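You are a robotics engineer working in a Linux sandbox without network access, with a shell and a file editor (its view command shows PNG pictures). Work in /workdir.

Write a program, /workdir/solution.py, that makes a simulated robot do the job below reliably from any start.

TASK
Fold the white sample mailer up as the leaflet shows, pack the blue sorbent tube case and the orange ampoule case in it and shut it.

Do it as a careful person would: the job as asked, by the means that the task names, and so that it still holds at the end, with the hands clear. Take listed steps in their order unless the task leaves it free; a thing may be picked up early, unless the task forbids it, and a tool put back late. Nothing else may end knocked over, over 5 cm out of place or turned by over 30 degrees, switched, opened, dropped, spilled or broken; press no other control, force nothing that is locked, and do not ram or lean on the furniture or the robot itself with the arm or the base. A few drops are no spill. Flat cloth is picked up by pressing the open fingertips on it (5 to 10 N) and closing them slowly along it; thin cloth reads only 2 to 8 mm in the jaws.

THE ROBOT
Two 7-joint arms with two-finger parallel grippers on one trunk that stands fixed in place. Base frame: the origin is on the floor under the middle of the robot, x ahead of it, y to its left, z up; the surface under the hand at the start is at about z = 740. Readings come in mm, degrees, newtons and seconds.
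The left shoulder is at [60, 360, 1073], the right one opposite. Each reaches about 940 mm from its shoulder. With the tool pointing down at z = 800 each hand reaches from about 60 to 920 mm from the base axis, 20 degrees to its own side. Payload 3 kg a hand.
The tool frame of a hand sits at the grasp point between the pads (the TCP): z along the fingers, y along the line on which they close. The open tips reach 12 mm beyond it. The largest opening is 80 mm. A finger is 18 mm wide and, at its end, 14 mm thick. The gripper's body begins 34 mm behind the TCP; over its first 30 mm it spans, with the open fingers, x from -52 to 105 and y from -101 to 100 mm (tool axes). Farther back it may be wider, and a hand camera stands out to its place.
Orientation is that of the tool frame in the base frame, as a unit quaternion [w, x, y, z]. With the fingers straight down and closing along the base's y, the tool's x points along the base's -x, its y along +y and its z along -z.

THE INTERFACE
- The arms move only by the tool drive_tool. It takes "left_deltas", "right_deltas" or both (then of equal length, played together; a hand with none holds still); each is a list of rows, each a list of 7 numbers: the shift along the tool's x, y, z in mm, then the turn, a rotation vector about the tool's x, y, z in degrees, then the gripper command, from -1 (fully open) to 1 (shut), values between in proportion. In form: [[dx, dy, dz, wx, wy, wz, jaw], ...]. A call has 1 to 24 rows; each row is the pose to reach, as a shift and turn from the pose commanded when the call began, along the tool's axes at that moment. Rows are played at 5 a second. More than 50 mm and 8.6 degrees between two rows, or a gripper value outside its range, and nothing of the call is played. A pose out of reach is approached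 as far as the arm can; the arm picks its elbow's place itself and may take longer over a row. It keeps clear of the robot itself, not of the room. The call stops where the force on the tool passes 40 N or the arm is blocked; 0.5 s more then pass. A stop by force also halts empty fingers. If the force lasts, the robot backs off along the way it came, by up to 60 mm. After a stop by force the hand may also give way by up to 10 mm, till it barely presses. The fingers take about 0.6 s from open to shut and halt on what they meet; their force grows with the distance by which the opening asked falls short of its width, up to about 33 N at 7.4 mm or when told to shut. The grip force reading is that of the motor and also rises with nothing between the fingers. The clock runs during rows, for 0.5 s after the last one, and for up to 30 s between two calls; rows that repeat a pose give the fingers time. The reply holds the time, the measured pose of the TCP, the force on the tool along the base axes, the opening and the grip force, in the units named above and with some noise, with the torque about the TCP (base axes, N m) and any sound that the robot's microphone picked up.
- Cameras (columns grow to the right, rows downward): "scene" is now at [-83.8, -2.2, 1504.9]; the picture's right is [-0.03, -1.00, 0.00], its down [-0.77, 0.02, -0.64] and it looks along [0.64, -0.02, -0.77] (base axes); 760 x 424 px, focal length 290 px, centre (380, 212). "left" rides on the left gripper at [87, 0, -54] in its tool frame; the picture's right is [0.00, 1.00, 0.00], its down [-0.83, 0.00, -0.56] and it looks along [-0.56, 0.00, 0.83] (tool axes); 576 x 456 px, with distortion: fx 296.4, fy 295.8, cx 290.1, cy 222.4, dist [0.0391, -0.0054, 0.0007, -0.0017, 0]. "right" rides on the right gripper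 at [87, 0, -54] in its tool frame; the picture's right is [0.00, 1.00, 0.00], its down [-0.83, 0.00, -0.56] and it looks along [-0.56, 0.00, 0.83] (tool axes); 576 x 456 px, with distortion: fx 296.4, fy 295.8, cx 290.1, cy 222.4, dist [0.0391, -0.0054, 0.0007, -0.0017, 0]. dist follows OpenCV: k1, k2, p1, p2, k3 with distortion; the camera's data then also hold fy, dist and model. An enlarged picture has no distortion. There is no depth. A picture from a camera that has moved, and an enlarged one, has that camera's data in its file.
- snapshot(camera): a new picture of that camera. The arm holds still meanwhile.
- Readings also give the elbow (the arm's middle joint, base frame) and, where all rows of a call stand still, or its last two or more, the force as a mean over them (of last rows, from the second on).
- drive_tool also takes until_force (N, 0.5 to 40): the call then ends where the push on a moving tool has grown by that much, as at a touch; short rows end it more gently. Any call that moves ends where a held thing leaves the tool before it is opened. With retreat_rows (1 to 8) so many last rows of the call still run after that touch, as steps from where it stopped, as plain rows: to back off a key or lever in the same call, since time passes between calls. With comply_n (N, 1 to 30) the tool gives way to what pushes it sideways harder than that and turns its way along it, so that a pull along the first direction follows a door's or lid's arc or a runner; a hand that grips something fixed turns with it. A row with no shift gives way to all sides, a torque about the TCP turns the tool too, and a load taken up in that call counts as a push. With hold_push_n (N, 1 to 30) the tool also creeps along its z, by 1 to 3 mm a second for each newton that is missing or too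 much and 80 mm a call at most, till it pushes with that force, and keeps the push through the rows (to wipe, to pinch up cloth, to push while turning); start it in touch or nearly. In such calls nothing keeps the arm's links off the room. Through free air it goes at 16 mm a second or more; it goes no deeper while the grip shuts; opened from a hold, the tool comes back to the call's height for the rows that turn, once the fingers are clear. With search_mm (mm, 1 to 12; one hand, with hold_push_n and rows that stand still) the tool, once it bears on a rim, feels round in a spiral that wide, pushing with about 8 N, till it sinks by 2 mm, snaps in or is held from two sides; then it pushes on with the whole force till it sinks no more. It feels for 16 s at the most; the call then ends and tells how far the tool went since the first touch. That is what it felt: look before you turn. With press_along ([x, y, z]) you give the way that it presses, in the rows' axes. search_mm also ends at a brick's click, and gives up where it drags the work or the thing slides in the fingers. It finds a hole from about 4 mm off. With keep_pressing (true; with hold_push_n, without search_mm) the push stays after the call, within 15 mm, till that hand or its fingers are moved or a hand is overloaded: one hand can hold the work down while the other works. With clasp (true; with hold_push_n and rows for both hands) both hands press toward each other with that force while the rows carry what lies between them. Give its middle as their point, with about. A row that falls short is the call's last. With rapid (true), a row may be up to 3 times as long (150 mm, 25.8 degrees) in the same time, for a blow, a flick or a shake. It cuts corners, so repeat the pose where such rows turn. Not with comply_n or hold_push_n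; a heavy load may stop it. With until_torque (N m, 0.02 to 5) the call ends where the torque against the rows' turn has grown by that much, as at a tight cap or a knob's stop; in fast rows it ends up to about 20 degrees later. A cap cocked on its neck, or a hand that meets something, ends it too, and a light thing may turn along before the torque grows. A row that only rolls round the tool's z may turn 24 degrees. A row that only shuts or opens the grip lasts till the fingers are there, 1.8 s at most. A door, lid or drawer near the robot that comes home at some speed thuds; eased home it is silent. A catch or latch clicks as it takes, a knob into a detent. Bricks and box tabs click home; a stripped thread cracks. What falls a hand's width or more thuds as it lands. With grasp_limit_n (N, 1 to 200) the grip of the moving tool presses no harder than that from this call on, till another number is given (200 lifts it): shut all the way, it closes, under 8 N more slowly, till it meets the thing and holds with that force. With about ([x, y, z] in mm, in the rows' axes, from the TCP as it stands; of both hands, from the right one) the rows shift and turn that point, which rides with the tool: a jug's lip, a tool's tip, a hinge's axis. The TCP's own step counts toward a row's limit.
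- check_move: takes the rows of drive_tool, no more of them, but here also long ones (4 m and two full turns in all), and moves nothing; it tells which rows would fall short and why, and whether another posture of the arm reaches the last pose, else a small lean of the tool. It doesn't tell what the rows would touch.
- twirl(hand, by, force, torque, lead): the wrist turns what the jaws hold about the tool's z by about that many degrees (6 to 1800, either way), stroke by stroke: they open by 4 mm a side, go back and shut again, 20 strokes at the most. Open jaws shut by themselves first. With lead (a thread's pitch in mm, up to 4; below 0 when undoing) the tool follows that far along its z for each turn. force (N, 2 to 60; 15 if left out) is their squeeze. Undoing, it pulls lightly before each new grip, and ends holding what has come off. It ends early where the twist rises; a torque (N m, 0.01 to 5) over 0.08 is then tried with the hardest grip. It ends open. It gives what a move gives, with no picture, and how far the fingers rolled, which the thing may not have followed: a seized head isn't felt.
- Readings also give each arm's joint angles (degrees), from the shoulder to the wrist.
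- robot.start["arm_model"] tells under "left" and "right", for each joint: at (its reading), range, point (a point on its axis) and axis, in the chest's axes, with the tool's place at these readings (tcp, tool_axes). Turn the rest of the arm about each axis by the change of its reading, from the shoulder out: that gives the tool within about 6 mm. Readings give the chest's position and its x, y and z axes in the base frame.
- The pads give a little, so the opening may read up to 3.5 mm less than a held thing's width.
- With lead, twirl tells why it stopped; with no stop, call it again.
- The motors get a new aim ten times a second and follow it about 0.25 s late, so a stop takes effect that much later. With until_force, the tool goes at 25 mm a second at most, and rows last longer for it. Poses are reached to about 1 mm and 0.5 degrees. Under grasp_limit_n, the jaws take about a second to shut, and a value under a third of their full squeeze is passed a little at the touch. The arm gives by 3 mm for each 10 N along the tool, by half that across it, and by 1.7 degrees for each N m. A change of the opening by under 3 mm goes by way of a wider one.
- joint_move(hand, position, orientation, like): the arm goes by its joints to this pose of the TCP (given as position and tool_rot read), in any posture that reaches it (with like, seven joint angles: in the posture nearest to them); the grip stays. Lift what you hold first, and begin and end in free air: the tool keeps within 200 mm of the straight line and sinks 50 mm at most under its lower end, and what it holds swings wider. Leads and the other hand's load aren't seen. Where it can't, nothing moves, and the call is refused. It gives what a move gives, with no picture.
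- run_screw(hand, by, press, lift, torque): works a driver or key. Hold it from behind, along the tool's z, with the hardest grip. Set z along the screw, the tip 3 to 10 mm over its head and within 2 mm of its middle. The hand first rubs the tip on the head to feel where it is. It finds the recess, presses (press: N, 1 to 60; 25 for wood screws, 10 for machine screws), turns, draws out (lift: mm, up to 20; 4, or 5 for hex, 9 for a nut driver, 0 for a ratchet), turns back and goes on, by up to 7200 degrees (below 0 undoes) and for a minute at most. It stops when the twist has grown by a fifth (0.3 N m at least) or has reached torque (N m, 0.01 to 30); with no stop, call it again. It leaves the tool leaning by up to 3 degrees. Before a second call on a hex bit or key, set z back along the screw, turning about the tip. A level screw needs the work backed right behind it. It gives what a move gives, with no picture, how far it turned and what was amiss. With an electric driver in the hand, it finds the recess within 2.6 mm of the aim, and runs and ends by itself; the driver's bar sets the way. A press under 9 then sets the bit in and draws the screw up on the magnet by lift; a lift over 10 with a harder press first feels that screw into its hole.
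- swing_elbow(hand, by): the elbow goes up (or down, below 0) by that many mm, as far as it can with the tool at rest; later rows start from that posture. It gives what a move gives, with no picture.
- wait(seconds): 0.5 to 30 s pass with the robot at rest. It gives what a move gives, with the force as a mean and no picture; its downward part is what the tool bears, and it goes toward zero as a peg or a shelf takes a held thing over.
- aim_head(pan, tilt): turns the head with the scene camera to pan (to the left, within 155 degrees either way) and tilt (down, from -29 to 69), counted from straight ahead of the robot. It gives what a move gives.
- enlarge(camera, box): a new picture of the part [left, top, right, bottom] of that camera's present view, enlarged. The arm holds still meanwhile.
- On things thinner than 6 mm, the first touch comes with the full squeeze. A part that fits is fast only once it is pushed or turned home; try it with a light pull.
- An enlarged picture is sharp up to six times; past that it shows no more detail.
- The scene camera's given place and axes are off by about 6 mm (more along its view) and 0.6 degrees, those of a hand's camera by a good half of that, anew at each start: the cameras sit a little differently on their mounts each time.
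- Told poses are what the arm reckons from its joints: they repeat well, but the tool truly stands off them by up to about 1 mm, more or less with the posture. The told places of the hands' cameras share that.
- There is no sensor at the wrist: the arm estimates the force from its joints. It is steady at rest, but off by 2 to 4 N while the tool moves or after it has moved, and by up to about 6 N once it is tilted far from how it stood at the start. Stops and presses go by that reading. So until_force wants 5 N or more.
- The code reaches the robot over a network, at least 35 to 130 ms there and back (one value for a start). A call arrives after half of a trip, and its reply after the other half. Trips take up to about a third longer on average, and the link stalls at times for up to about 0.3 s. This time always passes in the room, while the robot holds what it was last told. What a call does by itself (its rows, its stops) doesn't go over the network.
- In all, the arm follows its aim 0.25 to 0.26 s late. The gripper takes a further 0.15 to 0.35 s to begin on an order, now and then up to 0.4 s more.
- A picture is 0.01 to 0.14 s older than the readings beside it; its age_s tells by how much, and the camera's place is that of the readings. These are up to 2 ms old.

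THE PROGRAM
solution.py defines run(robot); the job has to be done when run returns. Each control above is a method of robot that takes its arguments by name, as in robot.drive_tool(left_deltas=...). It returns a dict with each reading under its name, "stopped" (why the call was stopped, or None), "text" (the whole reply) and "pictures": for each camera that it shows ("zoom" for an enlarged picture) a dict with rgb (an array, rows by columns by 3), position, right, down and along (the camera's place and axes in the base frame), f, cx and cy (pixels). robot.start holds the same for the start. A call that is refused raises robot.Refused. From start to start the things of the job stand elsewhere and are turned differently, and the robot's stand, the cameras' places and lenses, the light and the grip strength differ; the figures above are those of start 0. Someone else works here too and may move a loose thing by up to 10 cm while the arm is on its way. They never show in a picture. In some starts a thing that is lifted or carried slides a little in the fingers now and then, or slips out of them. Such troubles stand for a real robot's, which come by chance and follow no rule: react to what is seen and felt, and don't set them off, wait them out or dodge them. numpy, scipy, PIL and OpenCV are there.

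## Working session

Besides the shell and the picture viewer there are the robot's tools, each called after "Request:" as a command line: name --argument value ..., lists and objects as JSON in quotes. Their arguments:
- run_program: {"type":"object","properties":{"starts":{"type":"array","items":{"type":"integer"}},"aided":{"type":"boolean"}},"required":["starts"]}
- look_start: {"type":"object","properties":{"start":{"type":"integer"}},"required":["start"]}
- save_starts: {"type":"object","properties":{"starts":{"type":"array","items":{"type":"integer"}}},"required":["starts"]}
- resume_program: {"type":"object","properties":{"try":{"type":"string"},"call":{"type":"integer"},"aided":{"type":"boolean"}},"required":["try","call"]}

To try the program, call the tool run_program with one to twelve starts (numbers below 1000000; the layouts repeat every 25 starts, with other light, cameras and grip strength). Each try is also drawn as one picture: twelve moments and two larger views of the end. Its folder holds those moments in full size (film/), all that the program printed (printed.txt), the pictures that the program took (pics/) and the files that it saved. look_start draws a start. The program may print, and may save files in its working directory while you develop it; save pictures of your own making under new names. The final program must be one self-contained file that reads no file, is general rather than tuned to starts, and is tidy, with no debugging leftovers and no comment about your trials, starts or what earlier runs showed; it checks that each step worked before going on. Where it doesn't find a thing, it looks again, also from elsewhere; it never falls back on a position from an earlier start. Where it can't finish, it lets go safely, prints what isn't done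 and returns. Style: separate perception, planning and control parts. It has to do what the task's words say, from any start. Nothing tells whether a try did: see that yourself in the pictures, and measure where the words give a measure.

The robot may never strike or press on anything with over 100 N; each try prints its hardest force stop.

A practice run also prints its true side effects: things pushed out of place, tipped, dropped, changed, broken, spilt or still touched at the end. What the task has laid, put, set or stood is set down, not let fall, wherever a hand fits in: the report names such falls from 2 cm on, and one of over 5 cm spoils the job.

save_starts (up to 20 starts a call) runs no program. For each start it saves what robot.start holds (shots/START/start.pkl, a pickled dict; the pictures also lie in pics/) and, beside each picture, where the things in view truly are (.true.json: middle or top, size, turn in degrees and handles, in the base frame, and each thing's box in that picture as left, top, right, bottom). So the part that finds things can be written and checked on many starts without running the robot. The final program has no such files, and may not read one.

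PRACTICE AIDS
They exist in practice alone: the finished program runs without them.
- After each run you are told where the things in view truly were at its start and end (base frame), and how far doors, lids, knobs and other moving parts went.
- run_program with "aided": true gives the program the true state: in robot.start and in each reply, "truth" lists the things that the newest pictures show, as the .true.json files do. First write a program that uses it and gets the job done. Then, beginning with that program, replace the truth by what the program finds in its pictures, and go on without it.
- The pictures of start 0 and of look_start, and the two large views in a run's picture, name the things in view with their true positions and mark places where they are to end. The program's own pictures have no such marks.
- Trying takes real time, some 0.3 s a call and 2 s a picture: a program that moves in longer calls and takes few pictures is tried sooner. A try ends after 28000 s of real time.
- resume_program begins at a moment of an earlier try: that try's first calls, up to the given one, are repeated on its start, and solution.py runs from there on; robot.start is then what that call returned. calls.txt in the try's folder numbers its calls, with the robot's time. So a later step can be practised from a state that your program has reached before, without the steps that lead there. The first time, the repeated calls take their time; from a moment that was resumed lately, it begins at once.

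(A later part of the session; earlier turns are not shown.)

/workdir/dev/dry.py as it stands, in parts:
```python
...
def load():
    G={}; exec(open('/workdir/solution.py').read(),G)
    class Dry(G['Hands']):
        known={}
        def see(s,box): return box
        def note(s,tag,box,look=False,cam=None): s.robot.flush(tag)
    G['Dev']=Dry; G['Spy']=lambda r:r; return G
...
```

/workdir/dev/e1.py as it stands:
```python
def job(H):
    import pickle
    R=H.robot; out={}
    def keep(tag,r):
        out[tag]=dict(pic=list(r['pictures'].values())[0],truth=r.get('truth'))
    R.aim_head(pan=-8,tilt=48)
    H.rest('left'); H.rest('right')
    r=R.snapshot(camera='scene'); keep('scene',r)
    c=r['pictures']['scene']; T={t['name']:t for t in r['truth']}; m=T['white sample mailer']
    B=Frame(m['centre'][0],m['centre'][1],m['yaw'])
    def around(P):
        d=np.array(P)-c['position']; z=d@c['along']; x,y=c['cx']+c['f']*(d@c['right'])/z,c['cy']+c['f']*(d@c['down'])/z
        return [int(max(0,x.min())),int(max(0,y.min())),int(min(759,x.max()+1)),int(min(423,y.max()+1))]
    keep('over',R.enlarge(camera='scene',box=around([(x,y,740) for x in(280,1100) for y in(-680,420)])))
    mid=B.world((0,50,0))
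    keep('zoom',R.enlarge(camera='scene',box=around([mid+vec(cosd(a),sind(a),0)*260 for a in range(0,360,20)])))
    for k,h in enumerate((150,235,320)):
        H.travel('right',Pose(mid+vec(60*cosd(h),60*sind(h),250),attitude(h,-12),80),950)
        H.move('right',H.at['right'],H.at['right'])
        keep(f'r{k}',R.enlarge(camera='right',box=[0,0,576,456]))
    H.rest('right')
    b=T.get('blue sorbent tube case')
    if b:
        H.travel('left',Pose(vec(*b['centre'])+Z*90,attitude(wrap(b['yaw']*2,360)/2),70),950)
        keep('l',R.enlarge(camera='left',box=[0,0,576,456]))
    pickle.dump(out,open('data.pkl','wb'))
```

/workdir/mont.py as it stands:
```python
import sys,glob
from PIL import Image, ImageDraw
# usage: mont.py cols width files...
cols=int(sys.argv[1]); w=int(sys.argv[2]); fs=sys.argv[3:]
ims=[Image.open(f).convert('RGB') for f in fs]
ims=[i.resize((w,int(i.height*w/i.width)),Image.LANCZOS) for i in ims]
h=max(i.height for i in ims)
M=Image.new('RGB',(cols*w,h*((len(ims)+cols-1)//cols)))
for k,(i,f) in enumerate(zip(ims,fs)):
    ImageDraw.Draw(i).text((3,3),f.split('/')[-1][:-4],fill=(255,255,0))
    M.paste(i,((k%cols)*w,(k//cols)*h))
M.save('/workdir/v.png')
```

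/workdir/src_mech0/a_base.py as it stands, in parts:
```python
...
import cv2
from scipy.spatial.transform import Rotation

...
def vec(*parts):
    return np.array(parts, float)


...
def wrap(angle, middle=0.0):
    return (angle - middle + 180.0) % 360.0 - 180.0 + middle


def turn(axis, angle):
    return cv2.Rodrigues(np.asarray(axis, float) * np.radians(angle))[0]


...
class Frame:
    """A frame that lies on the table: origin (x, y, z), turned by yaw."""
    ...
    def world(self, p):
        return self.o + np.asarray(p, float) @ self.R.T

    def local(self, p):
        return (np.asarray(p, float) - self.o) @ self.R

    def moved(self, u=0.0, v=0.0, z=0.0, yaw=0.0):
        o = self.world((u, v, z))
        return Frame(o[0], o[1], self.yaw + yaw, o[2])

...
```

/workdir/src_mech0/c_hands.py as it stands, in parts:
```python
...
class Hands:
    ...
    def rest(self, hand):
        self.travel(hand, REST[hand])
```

Request:
run_program --starts '[11,17]' --aided true

```text
start 11: the program ran to its end; ended at 27 s after 18 calls; force stops 0; side effects: none; picture: runs/043_start11/film.png
truly, at the start (base frame, mm): white sample mailer middle [608.0, -311.0, 741.0], turned -167.0 degrees; blue sorbent tube case middle [604.0, 18.0, 752.0], turned -43.0 degrees; white sample mailer inside top [609.0, -315.0, 743.0], turned -167.0 degrees; orange ampoule case middle [546.0, -43.0, 752.0], turned -43.0 degrees; white sample mailer right inner wall middle [425.0, -354.0, 741.0], turned to -0.0 degrees (shut 90.0, open 0.0); white sample mailer right wall top middle [456.0, -347.0, 741.0], turned to -0.0 degrees (shut 90.0, open 0.0); white sample mailer right outer wall middle [488.0, -339.0, 741.0], turned to -0.0 degrees (shut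 90.0, open 0.0); white sample mailer right front ear middle [479.0, -257.0, 741.0], turned to -0.0 degrees (shut 90.0, open 0.0); white sample mailer right back ear middle [517.0, -417.0, 741.0], turned to 0.0 degrees (shut 90.0, open 0.0); grey post tray middle [575.0, -12.0, 744.0], turned -43.0 degrees; white sample mailer front wall middle [589.0, -230.0, 741.0], turned to 0.0 degrees (shut 90.0, open 0.0); white sample mailer right lid wing middle [546.0, -496.0, 741.0], turned to 0.0 degrees (shut 90.0, open 0.0); white sample mailer back wall middle [627.0, -392.0, 741.0], turned to -0.0 degrees (shut 90.0, open 0.0); white sample mailer lid middle [646.0, -472.0, 741.0], turned to -0.0 degrees (shut 90.0, open 0.0); white sample mailer left front ear middle [700.0, -205.0, 741.0], turned to -0.0 degrees (shut 90.0, open 0.0); white sample mailer left outer wall middle [728.0, -282.0, 741.0], turned to -0.0 degrees (shut 90.0, open 0.0)
truly, at the end (base frame, mm): white sample mailer middle [608.0, -311.0, 741.0], turned -167.0 degrees; blue sorbent tube case middle [604.0, 18.0, 752.0], turned -43.0 degrees; white sample mailer inside top [609.0, -315.0, 743.0], turned -167.0 degrees; orange ampoule case middle [546.0, -43.0, 752.0], turned -43.0 degrees; grey post tray middle [575.0, -12.0, 744.0], turned -43.0 degrees; white sample mailer left front ear middle [700.0, -205.0, 741.0], turned to -0.0 degrees (shut 90.0, open 0.0); white sample mailer front wall middle [589.0, -230.0, 741.0], turned to 0.0 degrees (shut 90.0, open 0.0); white sample mailer right back ear middle [517.0, -417.0, 741.0], turned to 0.0 degrees (shut 90.0, open 0.0); white sample mailer right front ear middle [479.0, -257.0, 741.0], turned to -0.0 degrees (shut 90.0, open 0.0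); white sample mailer right lid wing middle [546.0, -496.0, 741.0], turned to 0.0 degrees (shut 90.0, open 0.0); white sample mailer right inner wall middle [425.0, -354.0, 741.0], turned to -0.0 degrees (shut 90.0, open 0.0); white sample mailer right wall top middle [456.0, -347.0, 741.0], turned to -0.0 degrees (shut 90.0, open 0.0); white sample mailer right outer wall middle [488.0, -339.0, 741.0], turned to -0.0 degrees (shut 90.0, open 0.0); white sample mailer left outer wall middle [728.0, -282.0, 741.0], turned to -0.0 degrees (shut 90.0, open 0.0); white sample mailer left wall top middle [760.0, -275.0, 741.0], turned to 0.0 degrees (shut 90.0, open 0.0); white sample mailer left inner wall middle [791.0, -267.0, 741.0], turned to 0.0 degrees (shut 90.0, open 0.0)
truly, parts that move: white sample mailer right inner wall turns from 90 (shut) to 0 (open) degrees: -0 at the start, -0 to -0 on the way, -0 at the end; white sample mailer right wall top turns from 90 (shut) to 0 (open) degrees: -0 at the start, -0 to -0 on the way, -0 at the end; white sample mailer right outer wall turns from 90 (shut) to 0 (open) degrees: -0 at the start, -0 to -0 on the way, -0 at the end; white sample mailer right front ear turns from 90 (shut) to 0 (open) degrees: -0 at the start, -0 to -0 on the way, -0 at the end; white sample mailer right back ear turns from 90 (shut) to 0 (open) degrees: 0 at the start, 0 to 0 on the way, 0 at the end; white sample mailer front wall turns from 90 (shut) to 0 (open) degrees: 0 at the start, 0 to 0 on the way, 0 at the end; white sample mailer right lid wing turns from 90 (shut) to 0 (open) degrees: 0 at the start, 0 to 0 on the way, 0 at the end; white sample mailer back wall turns from 90 (shut) to 0 (open) degrees: -0 at the start, -0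 to -0 on the way, -0 at the end

start 17: the program ran to its end; ended at 28 s after 18 calls; force stops 0; side effects: none; picture: runs/043_start17/film.png
truly, at the start (base frame, mm): white sample mailer middle [765.0, -27.0, 741.0], turned 90.0 degrees; blue sorbent tube case middle [621.0, 294.0, 752.0], turned -8.0 degrees; white sample mailer inside top [761.0, -27.0, 743.0], turned 90.0 degrees; orange ampoule case middle [609.0, 211.0, 752.0], turned -8.0 degrees; white sample mailer left lid wing middle [599.0, -131.0, 741.0], turned to 0.0 degrees (shut 90.0, open 0.0); white sample mailer tuck flap middle [521.0, -27.0, 741.0], turned to -0.0 degrees (shut 90.0, open 0.0); grey post tray middle [615.0, 252.0, 744.0], turned -8.0 degrees; white sample mailer lid middle [600.0, -27.0, 741.0], turned to -0.0 degrees (shut 90.0, open 0.0); white sample mailer left back ear middle [683.0, -140.0, 741.0], turned to 0.0 degrees (shut 90.0, open 0.0); white sample mailer back wall middle [681.0, -27.0, 741.0], turned to -0.0 degrees (shut 90.0, open 0.0); white sample mailer right lid wing middle [599.0, 77.0, 741.0], turned to 0.0 degrees (shut 90.0, open 0.0); white sample mailer left wall top middle [765.0, -183.0, 741.0], turned to 0.0 degrees (shut 90.0, open 0.0); white sample mailer left outer wall middle [765.0, -150.0, 741.0], turned to -0.0 degrees (shut 90.0, open 0.0); white sample mailer left inner wall middle [765.0, -215.0, 741.0], turned to 0.0 degrees (shut 90.0, open 0.0); white sample mailer right back ear middle [683.0, 87.0, 741.0], turned to 0.0 degrees (shut 90.0, open 0.0); white sample mailer right inner wall middle [765.0, 161.0, 741.0], turned to 0.0 degrees (shut 90.0, open 0.0)
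truly, at the end (base frame, mm): white sample mailer middle [765.0, -27.0, 741.0], turned 90.0 degrees; blue sorbent tube case middle [621.0, 294.0, 752.0], turned -8.0 degrees; white sample mailer inside top [761.0, -27.0, 743.0], turned 90.0 degrees; orange ampoule case middle [609.0, 211.0, 752.0], turned -8.0 degrees; grey post tray middle [615.0, 252.0, 744.0], turned -8.0 degrees; white sample mailer right inner wall middle [765.0, 161.0, 741.0], turned to 0.0 degrees (shut 90.0, open 0.0); white sample mailer right back ear middle [683.0, 87.0, 741.0], turned to 0.0 degrees (shut 90.0, open 0.0); white sample mailer right lid wing middle [599.0, 77.0, 741.0], turned to 0.0 degrees (shut 90.0, open 0.0); white sample mailer right wall top middle [765.0, 129.0, 741.0], turned to 0.0 degrees (shut 90.0, open 0.0); white sample mailer right outer wall middle [765.0, 96.0, 741.0], turned to -0.0 degrees (shut 90.0, open 0.0); white sample mailer right front ear middle [847.0, 87.0, 741.0], turned to -0.0 degrees (shut 90.0, open 0.0); white sample mailer lid middle [600.0, -27.0, 741.0], turned to -0.0 degrees (shut 90.0, open 0.0); white sample mailer back wall middle [681.0, -27.0, 741.0], turned to -0.0 degrees (shut 90.0, open 0.0); white sample mailer tuck flap middle [521.0, -27.0, 741.0], turned to -0.0 degrees (shut 90.0, open 0.0); white sample mailer front wall middle [848.0, -27.0, 741.0], turned to 0.0 degrees (shut 90.0, open 0.0); white sample mailer left lid wing middle [599.0, -131.0, 741.0], turned to 0.0 degrees (shut 90.0, open 0.0)
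truly, parts that move: white sample mailer left lid wing turns from 90 (shut) to 0 (open) degrees: 0 at the start, 0 to 0 on the way, 0 at the end; white sample mailer tuck flap turns from 90 (shut) to 0 (open) degrees: -0 at the start, -0 to -0 on the way, -0 at the end; white sample mailer lid turns from 90 (shut) to 0 (open) degrees: -0 at the start, -0 to -0 on the way, -0 at the end; white sample mailer left back ear turns from 90 (shut) to 0 (open) degrees: 0 at the start, 0 to 0 on the way, 0 at the end; white sample mailer back wall turns from 90 (shut) to 0 (open) degrees: -0 at the start, -0 to -0 on the way, -0 at the end; white sample mailer right lid wing turns from 90 (shut) to 0 (open) degrees: 0 at the start, 0 to 0 on the way, 0 at the end; white sample mailer left wall top turns from 90 (shut) to 0 (open) degrees: 0 at the start, 0 to 0 on the way, 0 at the end; white sample mailer left outer wall turns from 90 (shut) to 0 (open) degrees: -0 at the start, -0 to -0 on the way, -0 at the end
```

```bash
cd /workdir; R=$(ls -d runs/* | tail -2); python3 mont.py 4 480 $(for r in $R; do ls $r/pics/*.png | tail -7; done); python3 -c "
import pickle,glob
d=pickle.load(open(sorted(glob.glob('runs/*/data.pkl'))[-1],'rb'))
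for k,v in d.items(): print(k,{a:(b if a!='rgb' else b.shape) for a,b in v['pic'].items() if a not in('right','down','along')})"
```

```text
scene {'position': array([ -82.1,  -11.6, 1508.4]), 'f': 294.4, 'cx': 380.0, 'cy': 212.0, 'age_s': 0.083, 'rgb': (424, 760, 3)}
over {'position': array([ -82.2,  -11.6, 1508.4]), 'f': 575.2, 'cx': 357.5, 'cy': 189.5, 'age_s': 0.093, 'rgb': (424, 760, 3)}
zoom {'position': array([ -82.2,  -11.5, 1508.4]), 'f': 1248.4, 'cx': 492.4, 'cy': 262.9, 'age_s': 0.093, 'rgb': (424, 760, 3)}
r0 {'position': array([ 598.4,   39.4, 1059. ]), 'f': 300.8, 'cx': 288.6, 'cy': 222.1, 'age_s': 0.091, 'rgb': (454, 576, 3)}
r1 {'position': array([ 637.7, -137.2, 1058.7]), 'f': 300.8, 'cx': 288.6, 'cy': 222.1, 'age_s': 0.101, 'rgb': (454, 576, 3)}
r2 {'position': array([ 816.4, -113.4, 1059.7]), 'f': 300.8, 'cx': 288.6, 'cy': 222.1, 'age_s': 0.111, 'rgb': (454, 576, 3)}
l {'position': array([535. , 305.7, 895.7]), 'f': 300.8, 'cx': 288.6, 'cy': 222.1, 'age_s': 0.093, 'rgb': (454, 576, 3)}
```

View /workdir/v.png

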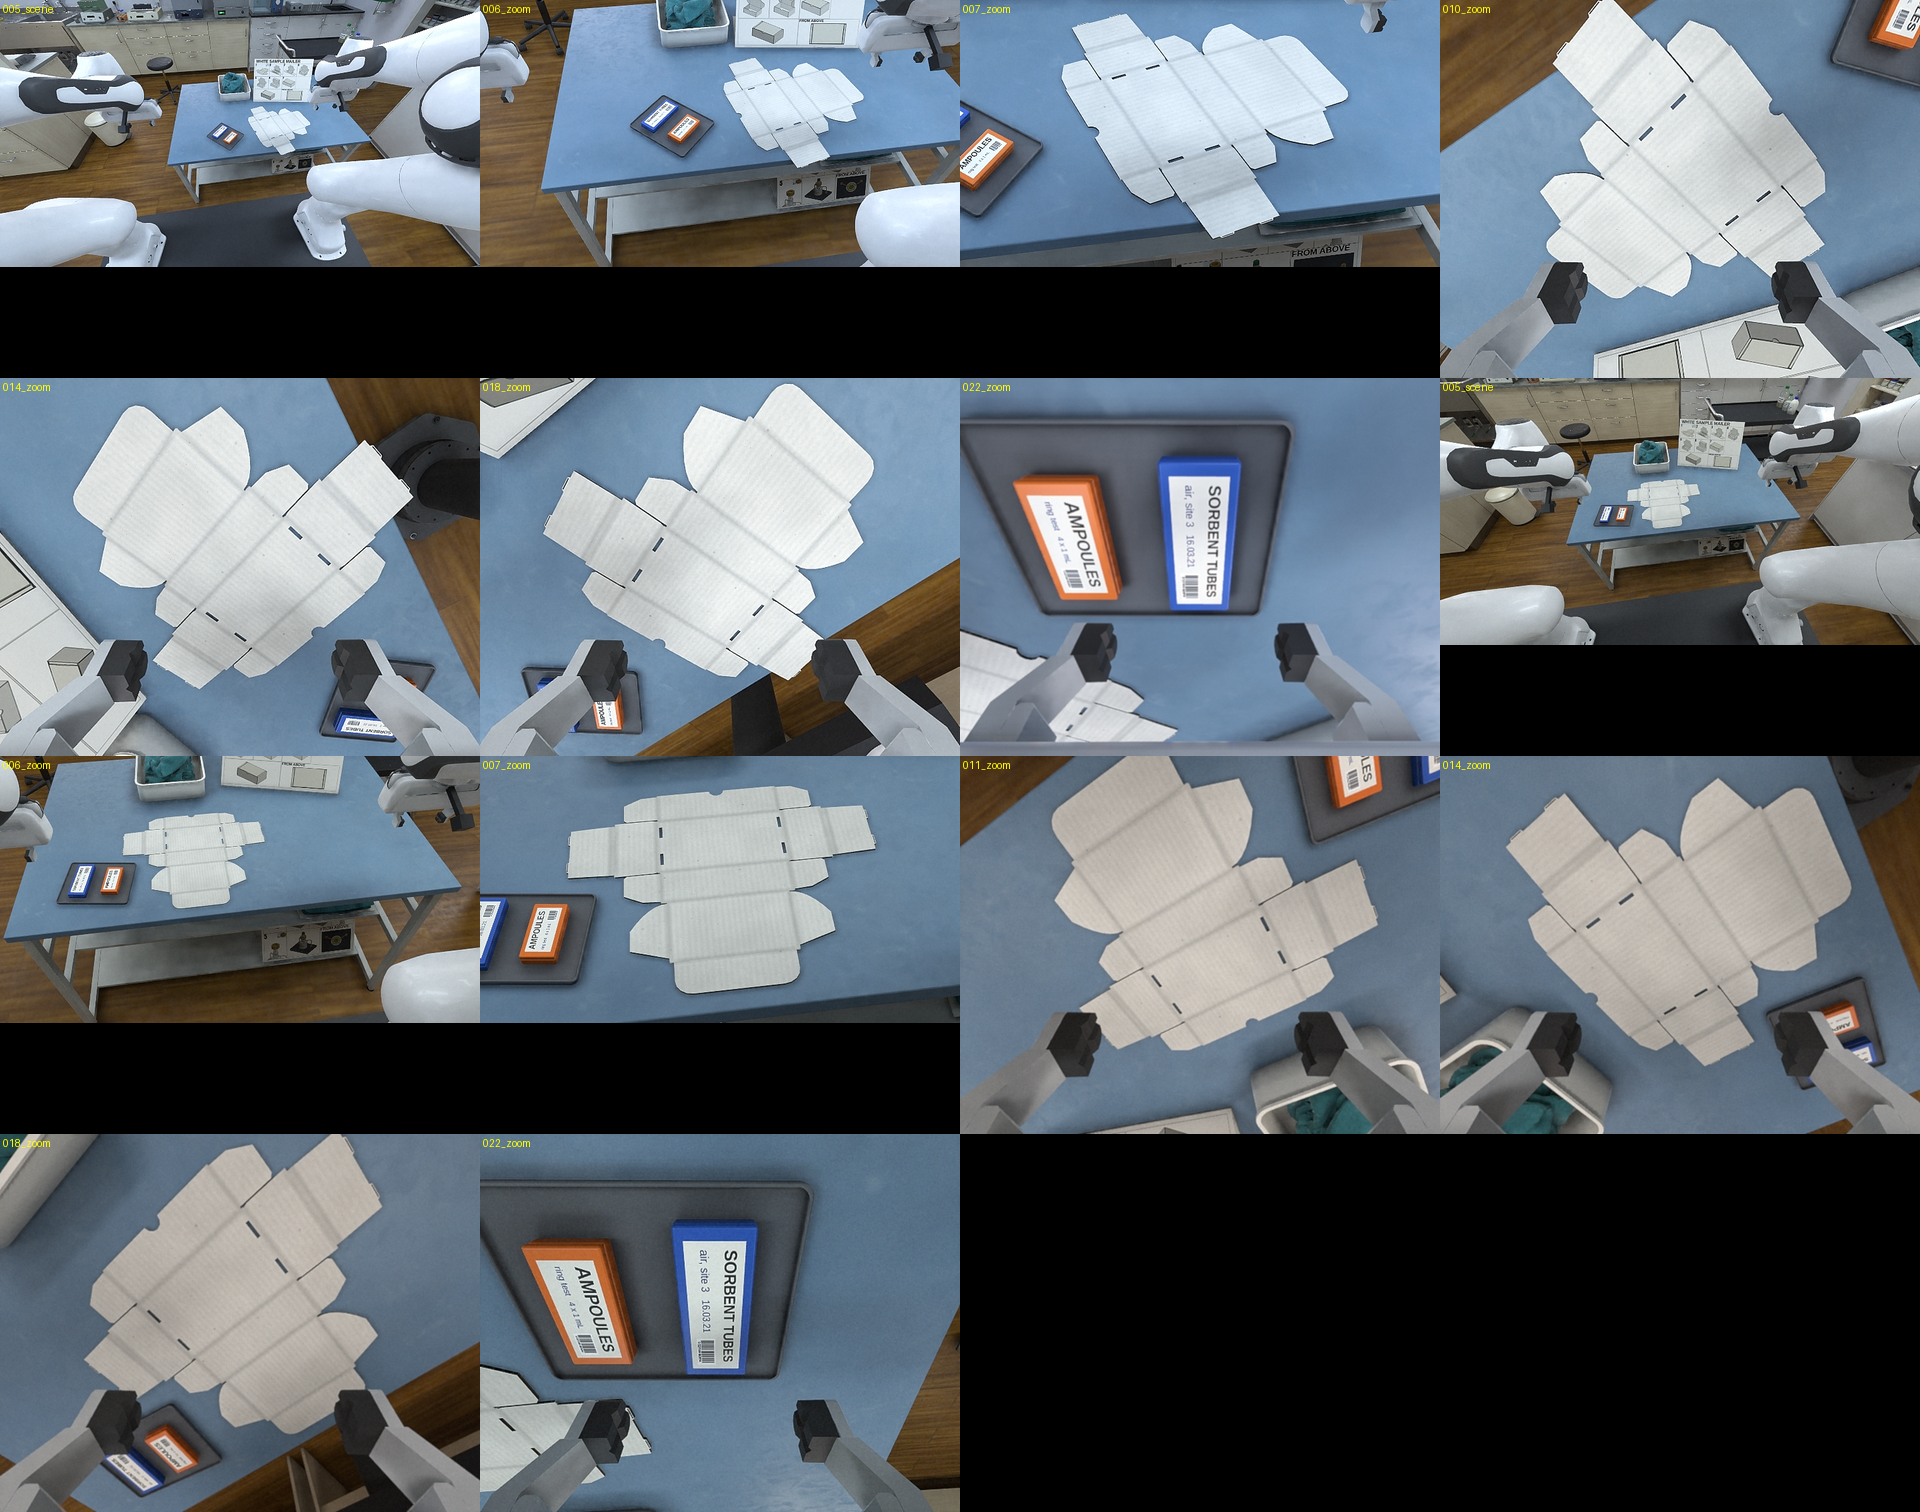

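```bash
cd /workdir && cat > dev/top.py <<'E'
import sys,pickle,numpy as np,cv2
from PIL import Image
def top(c,step=4,z=740):
    xs=np.arange(1200,250,-step); ys=np.arange(550,-800,-step)
    P=np.stack([*np.meshgrid(xs,ys,indexing='ij'),np.full((len(xs),len(ys)),z)],-1)-c['position']
    d=P@c['along']; u=c['cx']+c['f']*(P@c['right'])/d; v=c['cy']+c['f']*(P@c['down'])/d
    return cv2.remap(c['rgb'],u.astype('f4'),v.astype('f4'),cv2.INTER_LINEAR)
if __name__=='__main__':
    ims=[]
    for s in range(25):
        c=pickle.load(open(f'shots/{s}/start.pkl','rb'))['pictures']['scene']; t=top(c).copy()
        for sh,col in((360,(255,0,0)),(-360,(0,160,0))): cv2.circle(t,((550-sh)//4,(1200-60)//4),780//4,col,1)
        cv2.drawMarker(t,((550+200)//4,(1200-600)//4),(255,0,255),cv2.MARKER_CROSS,8)
        cv2.putText(t,str(s),(3,15),0,.5,(255,255,0),1); ims.append(t)
    Image.fromarray(np.vstack([np.hstack(ims[i:i+5]) for i in range(0,25,5)])).save('v.png')
E
python3 dev/top.py
```

```text
(no output)
```

View /workdir/v.png

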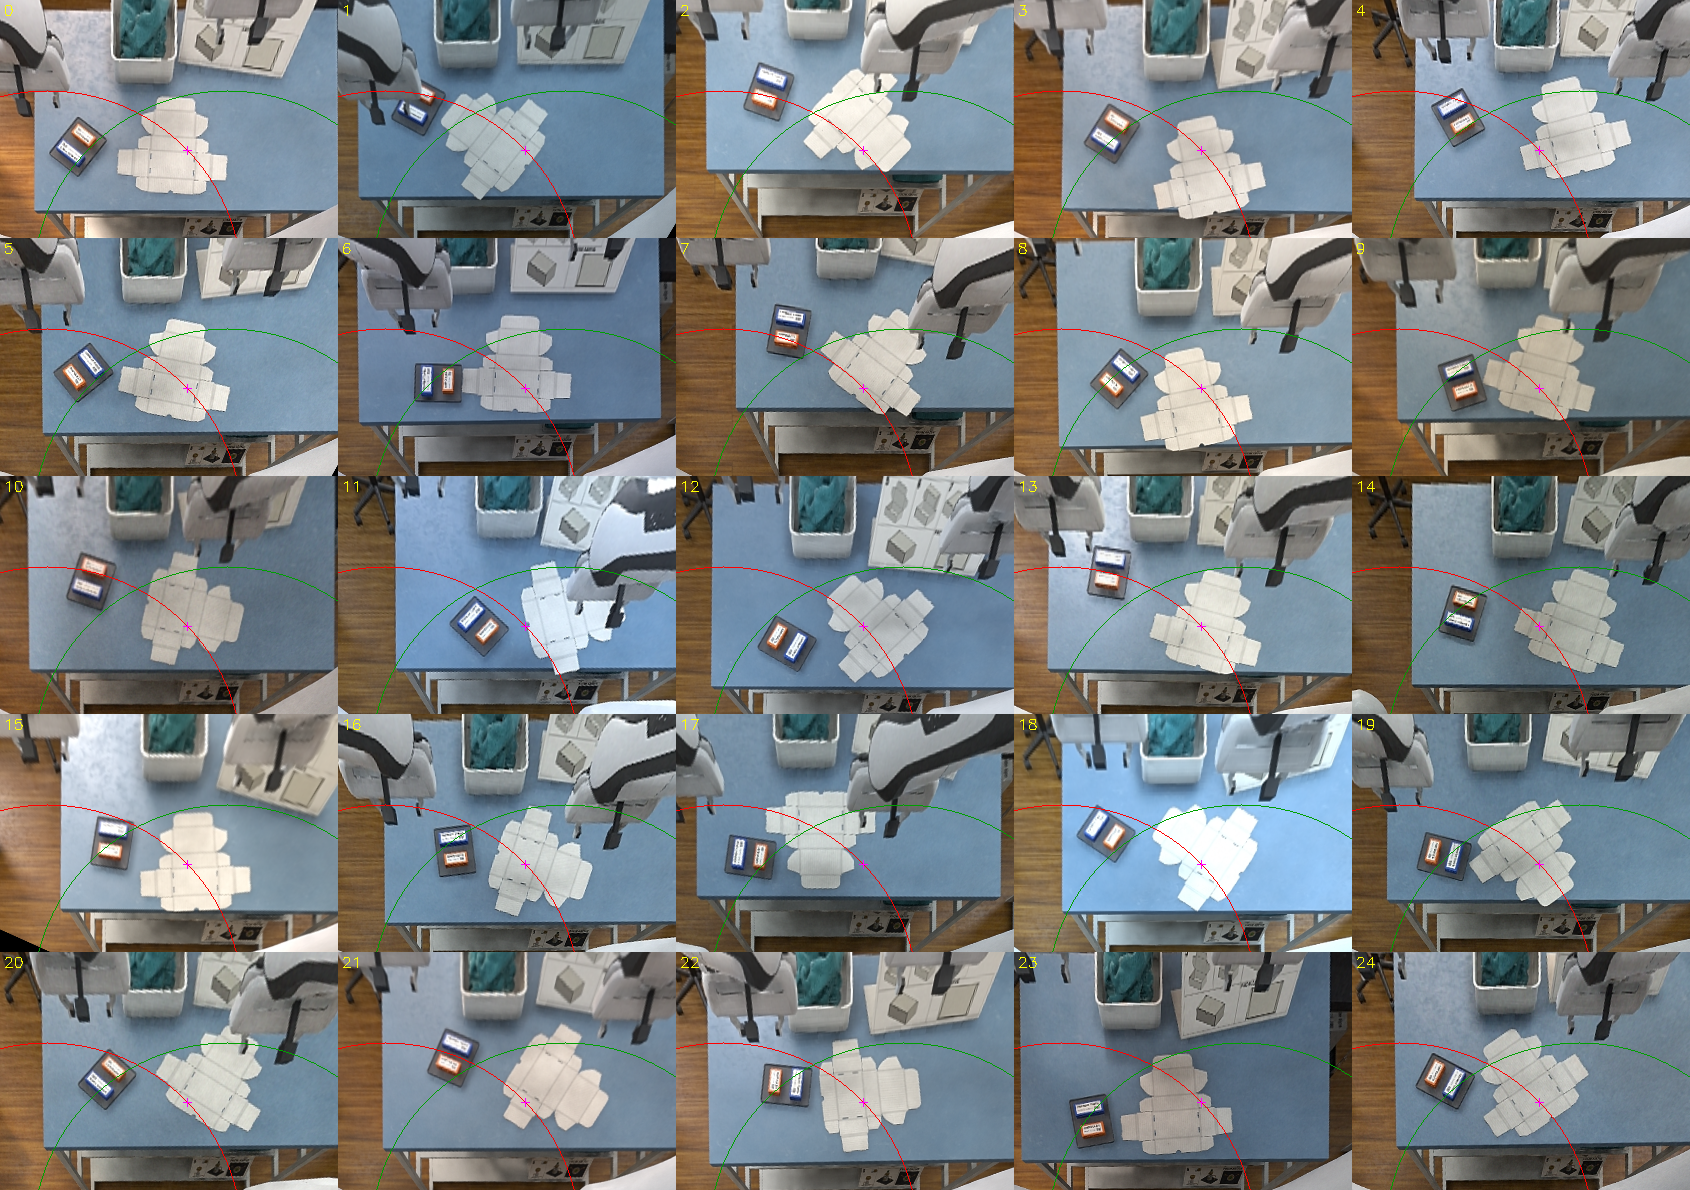

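```bash
cd /workdir && cat > src/b_model.py <<'E'


# ---------------------------------------------------------------- the mailer
# Its frame: origin under the middle of the floor panel, u along the front wall, v toward the lid.

CARD = 2.8
SIDE = {'left': -1, 'right': 1}


def oblong(u0, u1, v0, v1):
    return [(u0, v0), (u1, v0), (u1, v1), (u0, v1)]


def cut_pattern():
    """For each panel: the panel it hangs on, a point of its crease, the way it points and its outline."""
    ear = [(90, 110.5), (115, 109), (139.5, 95), (139.5, 61), (135.5, 57), (90, 57)]
    wing = [(82.3, 115), (100, 122), (118, 137), (132, 159), (132, 193), (82.3, 210)]
    inner = [(159.2, -51.7), (216, -48.5), (216, 48.5), (159.2, 51.7)]
    tuck = [(77.5, 217.7), (77.5, 250), (71, 263), (56, 269.5)]
    panels = {'floor': (None, (0, 0), (1, 0), oblong(-93.2, 93.2, -54, 54)),
              'front': ('floor', (0, -54), (0, -1), oblong(-90, 90, -112.5, -54)),
              'back': ('floor', (0, 54), (0, 1), oblong(-90, 90, 54, 113)),
              'lid': ('back', (0, 113), (0, 1), oblong(-82.3, 82.3, 113, 217.7)),
              'tuck': ('lid', (0, 217.7), (0, 1), tuck + [(-u, v) for u, v in tuck[::-1]])}
    for hand, side in SIDE.items():
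        for name, parent, u, outline, way in (
                ('front ear', 'front', 90, ear, -1), ('back ear', 'back', 90, ear, 1), ('wing', 'lid', 82.3, wing, 1),
                ('outer', 'floor', 93.2, oblong(93.2, 152.3, -55.5, 55.5), 1),
                ('top', f'{hand} outer', 152.3, oblong(152.3, 159.2, -51.7, 51.7), 1),
                ('inner', f'{hand} top', 159.2, inner, 1)):
            panels[f'{hand} {name}'] = (parent, (side * u, 0), (side, 0), np.array(outline) * (side, way))
    return panels


PANELS = cut_pattern()


class Shape:
    """The mailer with some of its creases bent; angles in degrees, by the panels' names."""

    def __init__(self, angles=None):
        self.angles = dict(angles or {})
        self.corners, self.normal, placed = {}, {}, {None: (np.eye(3), np.zeros(3))}
        for name, (parent, crease, way, outline) in PANELS.items():
            (R, t), crease = placed[parent], vec(*crease, CARD / 2)
            bend = turn(np.cross(vec(*way, 0), Z), self.angles.get(name, 0.0))
            R, t = placed[name] = R @ bend, t + R @ (crease - bend @ crease)
            self.corners[name] = np.c_[outline, np.full(len(outline), CARD / 2)] @ R.T + t
            self.normal[name] = R[:, 2]

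    def bent(self, angles):
        return Shape({**self.angles, **angles})

    def rim(self, name, spacing=5.0):
        """Points along the outline of a panel, and the outward direction at each."""
        corners, points, outward = self.corners[name], [], []
        for a, b in zip(corners, np.roll(corners, -1, 0)):
            count = int(np.linalg.norm(b - a) / spacing) + 1
            across = np.cross(b - a, self.normal[name]) / np.linalg.norm(b - a)
            points += [a + (b - a) * (k + 0.5) / count for k in range(count)]
            outward += [across * np.sign(across @ (a - corners.mean(0)))] * count
        return np.array(points), np.array(outward)

    def inside(self, name):
        corners = self.corners[name]
        rim = self.rim(name, 25.0)[0]
        return np.vstack([rim + (corners.mean(0) - rim) * part for part in (0.15, 0.55)])

    def rigid(self):
        """The panels whose place does not hang on a springy crease."""
        if not self.angles:
            return list(PANELS)
        return ['floor'] + [name for name in PANELS if name.endswith(('outer', 'top', 'inner'))]
E
cat > src/b_see.py <<'E'


# ---------------------------------------------------------------- perception

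class View:
    """An undistorted picture with its camera; `offset` is how that really sits on its mount (mm, degrees)."""

    def __init__(self, picture, offset):
        self.picture, self.offset = picture, offset
        self.rgb = np.asarray(picture['rgb'], np.float32)
        smooth = cv2.GaussianBlur(self.rgb, (0, 0), 1.0) + 4.0
        self.hue = np.log(smooth[..., 2] / smooth[..., 0])
        self.red = cv2.GaussianBlur(self.rgb[..., 0], (0, 0), 0.7)
        hues = self.hue[(self.hue > -0.35) & (self.hue < 1.0) & (smooth[..., 2] > 60)]
        card, table = 0.0, 0.55
        for _ in range(5):
            low = hues < (card + table) / 2
            if 100 < low.sum() < len(hues) - 100:
                card, table = np.median(hues[low]), np.median(hues[~low])
        self.blue = (self.hue - card) / (table - card)
        self.table_red = np.median(self.red[np.abs(self.blue - 1) < 0.4])
        self.table = ((self.blue > 0.45) & (self.blue < 2.0)).astype(np.float32)
        self.card = ((np.abs(self.blue + 0.05) < 0.5) & (self.red > 0.9 * self.table_red)).astype(np.float32)

    def camera(self, offset=None):
        offset = self.offset if offset is None else offset
        axes = np.array([self.picture[name] for name in ('right', 'down', 'along')], float).T
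        return self.picture['position'] + axes @ offset[:3], axes @ turn(offset[3:], 1.0)

    def pixels(self, points, offset=None):
        eye, axes = self.camera(offset)
        seen = (points - eye) @ axes
        return seen[..., :2] / np.maximum(seen[..., 2:], 1.0) * self.picture['f'] + (self.picture['cx'], self.picture['cy'])

    def ground(self, pixels, height):
        eye, axes = self.camera()
        rays = np.c_[(pixels - vec(self.picture['cx'], self.picture['cy'])) / self.picture['f'], np.ones(len(pixels))] @ axes.T
        return eye + rays * ((height - eye[2]) / rays[:, 2:])

    @staticmethod
    def sample(image, pixels):
        return ndimage.map_coordinates(image, np.moveaxis(pixels[..., ::-1], -1, 0), order=1)

    def cover(self, shape, box):
        """The part of the picture that the mailer takes up."""
        mask = np.zeros(self.red.shape, np.uint8)
        for corners in shape.corners.values():
            cv2.fillPoly(mask, [np.int32(self.pixels(box.world(corners)) * 16)], 1, shift=4)
        return mask.astype(np.float32)

    def outline(self, shape, box):
        """Points of the rigid panels that should stand out against the table, with their normals in the picture."""
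        eye, cover, points, normals = box.local(self.camera()[0]), self.cover(shape, box), [], []
        for name in shape.rigid():
            rim, outward = shape.rim(name)
            facing = shape.normal[name] * np.sign(shape.normal[name] @ (eye - rim[0]))
            rim = rim + facing * CARD / 2
            at = self.pixels(box.world(rim))
            along = self.pixels(box.world(rim + np.cross(outward, facing))) - at
            normal = along[:, ::-1] * (1, -1) / np.linalg.norm(along, axis=1, keepdims=True)
            normal *= np.sign(np.sum(normal * (self.pixels(box.world(rim + outward)) - at), 1, keepdims=True))
            free = sum(self.sample(cover, at + normal * step) for step in (4, 8)) == 0
            points.append(rim[free])
            normals.append(normal[free])
        return np.vstack(points), np.vstack(normals)

    def edges(self, shape, box, span):
        """Where those points are met as a step from card to table, at most `span` pixels from where expected."""
        points, normals = self.outline(shape, box)
        at, steps = self.pixels(box.world(points)), np.arange(-span - 1, span + 1.1, 0.5)
        red = self.sample(self.red, at[:, None] + normals[:, None] * steps[:, None])
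        fall = np.maximum(red[:, :-2] - red[:, 2:], 0)
        for k, step in enumerate(steps[1:-1]):
            fall[:, k] *= (self.sample(self.card, at + normals * (step - 4)) > 0.5)
            fall[:, k] *= (self.sample(self.table, at + normals * (step + 6)) > 0.5)
        near = np.abs(steps[1:-1] - steps[1:-1][fall.argmax(1), None]) <= 1.5
        weight = fall ** 2 * near
        found = fall.max(1) > 0.05 * self.table_red
        shift = (weight @ steps[1:-1])[found] / weight.sum(1)[found]
        return points[found], normals[found], at[found] + normals[found] * shift[:, None]

    def agreement(self, shape, box):
        """The share of the outline that is seen where it should be."""
        return len(self.edges(shape, box, 1.5)[0]) / max(1, len(self.outline(shape, box)[0]))


def search_mailer(view, shape, guess, shift, swing):
    """The place within `shift` mm and `swing` degrees of a guess at which card and table match the picture best."""
    inner = np.vstack([shape.inside(name) for name in shape.rigid()])[::2]
    outer = []
    for name in shape.rigid():
        rim, outward = shape.rim(name, 14.0)
        outer.append((rim + 12 * outward) * (1, 1, 0))
    outer = np.vstack(outer)
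    outer = outer[view.sample(ndimage.maximum_filter(view.cover(shape, guess), 5), view.pixels(guess.world(outer))) == 0]
    points = np.vstack([inner, outer])
    weights = np.r_[np.full(len(inner), 1 / len(inner)), np.full(len(outer), -1 / len(outer))]
    image = cv2.GaussianBlur(view.card - view.table, (0, 0), 2.0)
    for step, angle in ((16.0, 6.0), (4.0, 1.5), (1.0, 0.5)):
        line = np.arange(-np.ceil(shift / step), np.ceil(shift / step) + 1) * step
        places = guess.o + np.stack(np.meshgrid(line, line, [0.0]), -1).reshape(-1, 3)
        best = []
        for yaw in guess.yaw + np.arange(-np.ceil(swing / angle), np.ceil(swing / angle) + 1) * angle:
            scores = view.sample(image, view.pixels(places[:, None] + points @ turn(Z, yaw).T)) @ weights
            best.append((scores.max(), *places[scores.argmax(), :2], yaw))
        guess, shift, swing = Frame(*max(best)[1:]), step, angle
    return guess


def fit_mailer(view, shape, box):
    """Draws a near guess onto the edges in the picture."""
    for span in (5.0, 3.0, 2.0):
        points, normals, met = view.edges(shape, box, span)

        def misses(change):
            return np.r_[np.sum((view.pixels(box.moved(*change[:2], 0, change[2]).world(points)) - met) * normals, 1),
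                         change * (0.2, 0.2, 0.4)]
        change = least_squares(misses, np.zeros(3), loss='cauchy', f_scale=0.7).x
        box = box.moved(*change[:2], 0, change[2])
    return box


def fit_cameras(scene, hand_views, box):
    """How the scene camera sits on its mount, and where the flat blank lies, from views taken all round it."""
    flat, views = Shape(), [scene, *hand_views]
    places = [box] + [search_mailer(view, flat, box, 32, 6) for view in hand_views]
    matches = [view.edges(flat, fit_mailer(view, flat, place), 2.0) for view, place in zip(views, places)]
    spread = np.r_[[6.0] * 3, [0.6] * 3, [3.5] * 3, [0.35] * 3]

    def misses(guess):
        place, offsets = Frame(*guess[:3]), [guess[3:9]] + [guess[9:]] * len(hand_views)
        return np.concatenate([np.sum((view.pixels(place.world(points), offset) - met) * normals, 1)
                               for view, (points, normals, met), offset in zip(views, matches, offsets)]
                              + [guess[3:] / spread])
    guess = least_squares(misses, np.r_[box.o[:2], box.yaw, np.zeros(12)], loss='soft_l1', f_scale=1.0).x
    return Frame(*guess[:3]), guess[3:9], guess[9:]
E
sed -i 's/^from scipy.spatial.transform import Rotation/from scipy import ndimage\nfrom scipy.optimize import least_squares\nfrom scipy.spatial.transform import Rotation/' src/a_base.py
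cat > dev/pe.py <<'E'
import sys,pickle,glob,time,json
exec(''.join(open(f'/workdir/src/{n}.py').read() for n in('a_base','b_model','b_see')))
from PIL import Image
np.set_printoptions(precision=2,suppress=True,linewidth=200)
def truth_frame(truth):
    T={t['name'].replace('white sample mailer ',''):t for t in truth}; m=T['white sample mailer']
    yaws=[m['yaw']]
    for k,a in(('front wall',180),('back wall',0),('right outer wall',90),('left outer wall',-90),('lid',0)):
        if k in T: yaws+=[wrap(np.degrees(np.arctan2(T[k]['axis'][1],T[k]['axis'][0]))+a,m['yaw'])]
    P=[(0,0,*m['centre'][:2])]
    for k,p in(('front wall',(0,-54)),('back wall',(0,54)),('right outer wall',(93.2,0)),('left outer wall',(-93.2,0)),('right wall top',(152.3,0)),('left wall top',(-152.3,0)),('right inner wall',(159.2,0)),('left inner wall',(-159.2,0)),('lid',(0,113)),('tuck flap',(0,217.7))):
        if k in T and T[k]['pivot'][2]<743: P.append((*p,*T[k]['pivot'][:2]))
    P=np.array(P); f=lambda x:np.r_[(Frame(*x).world(np.c_[P[:,:2],P[:,0]*0])[:,:2]-P[:,2:]).ravel(),x[2]-np.mean(yaws)]
    return Frame(*least_squares(f,[*m['centre'][:2],m['yaw']]).x)
def err(B,T): return np.r_[T.local(B.o)[:2],wrap(B.yaw-T.yaw)]
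def overlay(v,shape,B,span=2):
    im=v.rgb.astype('u1').copy(); p,n=v.outline(shape,B)
    for x,y in v.pixels(B.world(p)): cv2.circle(im,(int(round(x)),int(round(y))),1,(255,0,0),-1)
    for x,y in v.edges(shape,B,span)[2]: cv2.circle(im,(int(round(x)),int(round(y))),1,(0,255,0),-1)
    return im
E
cat > dev/p1.py <<'E'
from pe import *
RES=[]
for f in sorted(glob.glob('/workdir/runs/*/data.pkl')):
    d=pickle.load(open(f,'rb')); T=truth_frame(d['scene']['truth']+d['r1']['truth']+d['r0']['truth']); flat=Shape(); t=time.time()
    ov=View(d['over']['pic'],np.zeros(6)); B=search_mailer(ov,flat,Frame(620,-200,0),260,180); t1=time.time()-t
    sc=View(d['zoom']['pic'],np.zeros(6)); B1=fit_mailer(sc,flat,search_mailer(sc,flat,B,16,6))
    hv=[View(d[f'r{k}']['pic'],np.zeros(6)) for k in range(3)]
    B2,so,ho=fit_cameras(sc,hv,B1); sc.offset=so
    for v in hv: v.offset=ho
    print(f.split('/')[-2],err(B,T),err(B1,T),err(B2,T),so,ho,np.array([v.agreement(flat,B2) for v in(sc,*hv)]),round(t1,1),round(time.time()-t,1))
    for v in hv:
        p,n,m=v.edges(flat,B2,3); q=B2.local(v.ground(m,742.8)); RES.append(q)
pickle.dump(np.vstack(RES),open('/workdir/dev/res.pkl','wb'))
Image.fromarray(np.hstack([overlay(sc,flat,B2),overlay(hv[0],flat,B2)[:424]])).save('/workdir/v.png')
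E
cd dev && python3 p1.py
```

```text
043_start11 [-24.    11.14  -0.35] [-22.19   7.05  -0.41] [-1.25  0.21 -0.19] [ 4.73  9.46 -1.88 -0.24 -0.14  0.1 ] [ 0.86 -0.8  -3.39  0.27 -0.01  0.34] [0.93 0.82 0.91 0.9 ] 2.2 3.0
043_start17 [-4.2  -9.03 -0.02] [-4.19 -5.78 -0.09] [0.29 0.2  0.07] [-1.23 -0.05 -3.94 -0.24 -0.11 -0.14] [ 1.53  2.38  2.21 -0.2   0.11  0.03] [0.99 0.93 0.99 0.92] 2.4 3.1
```

View /workdir/v.png

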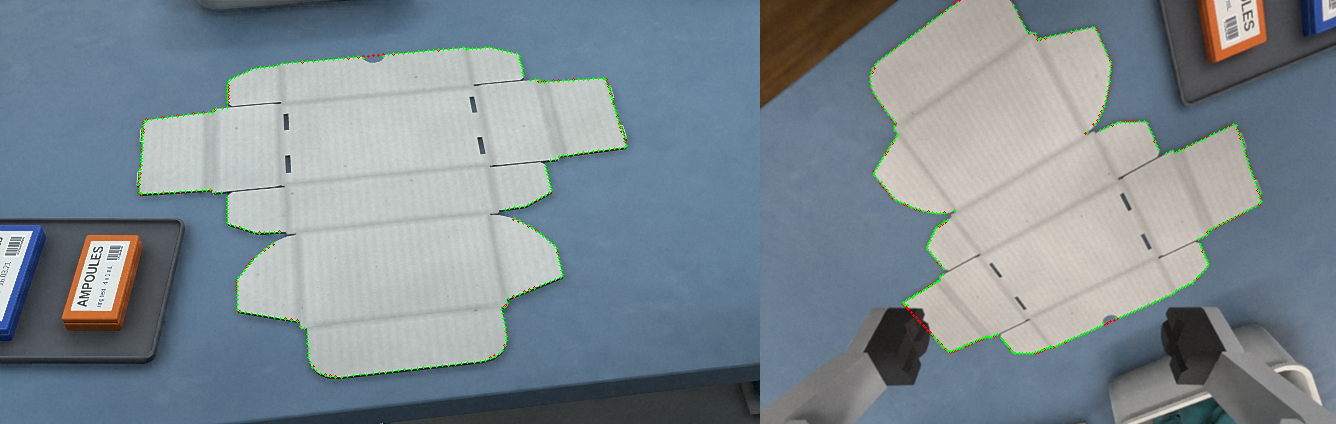

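```bash
cd /workdir && python3 - <<'E'
s=open('dev/e1.py').read()
s=s.replace("    pickle.dump(out","    H.rest('left'); R.aim_head(pan=120,tilt=0)\n    pickle.dump(out")
open('dev/e1.py','w').write(s)
E
cat > mk.sh <<'E'
#!/bin/bash
cd /workdir/src_mech0; cat a_base.py c_hands.py d_moves.py x_dev.py ../dev/e1.py > ../solution.py
E
./mk.sh
```

```text
(no output)
```

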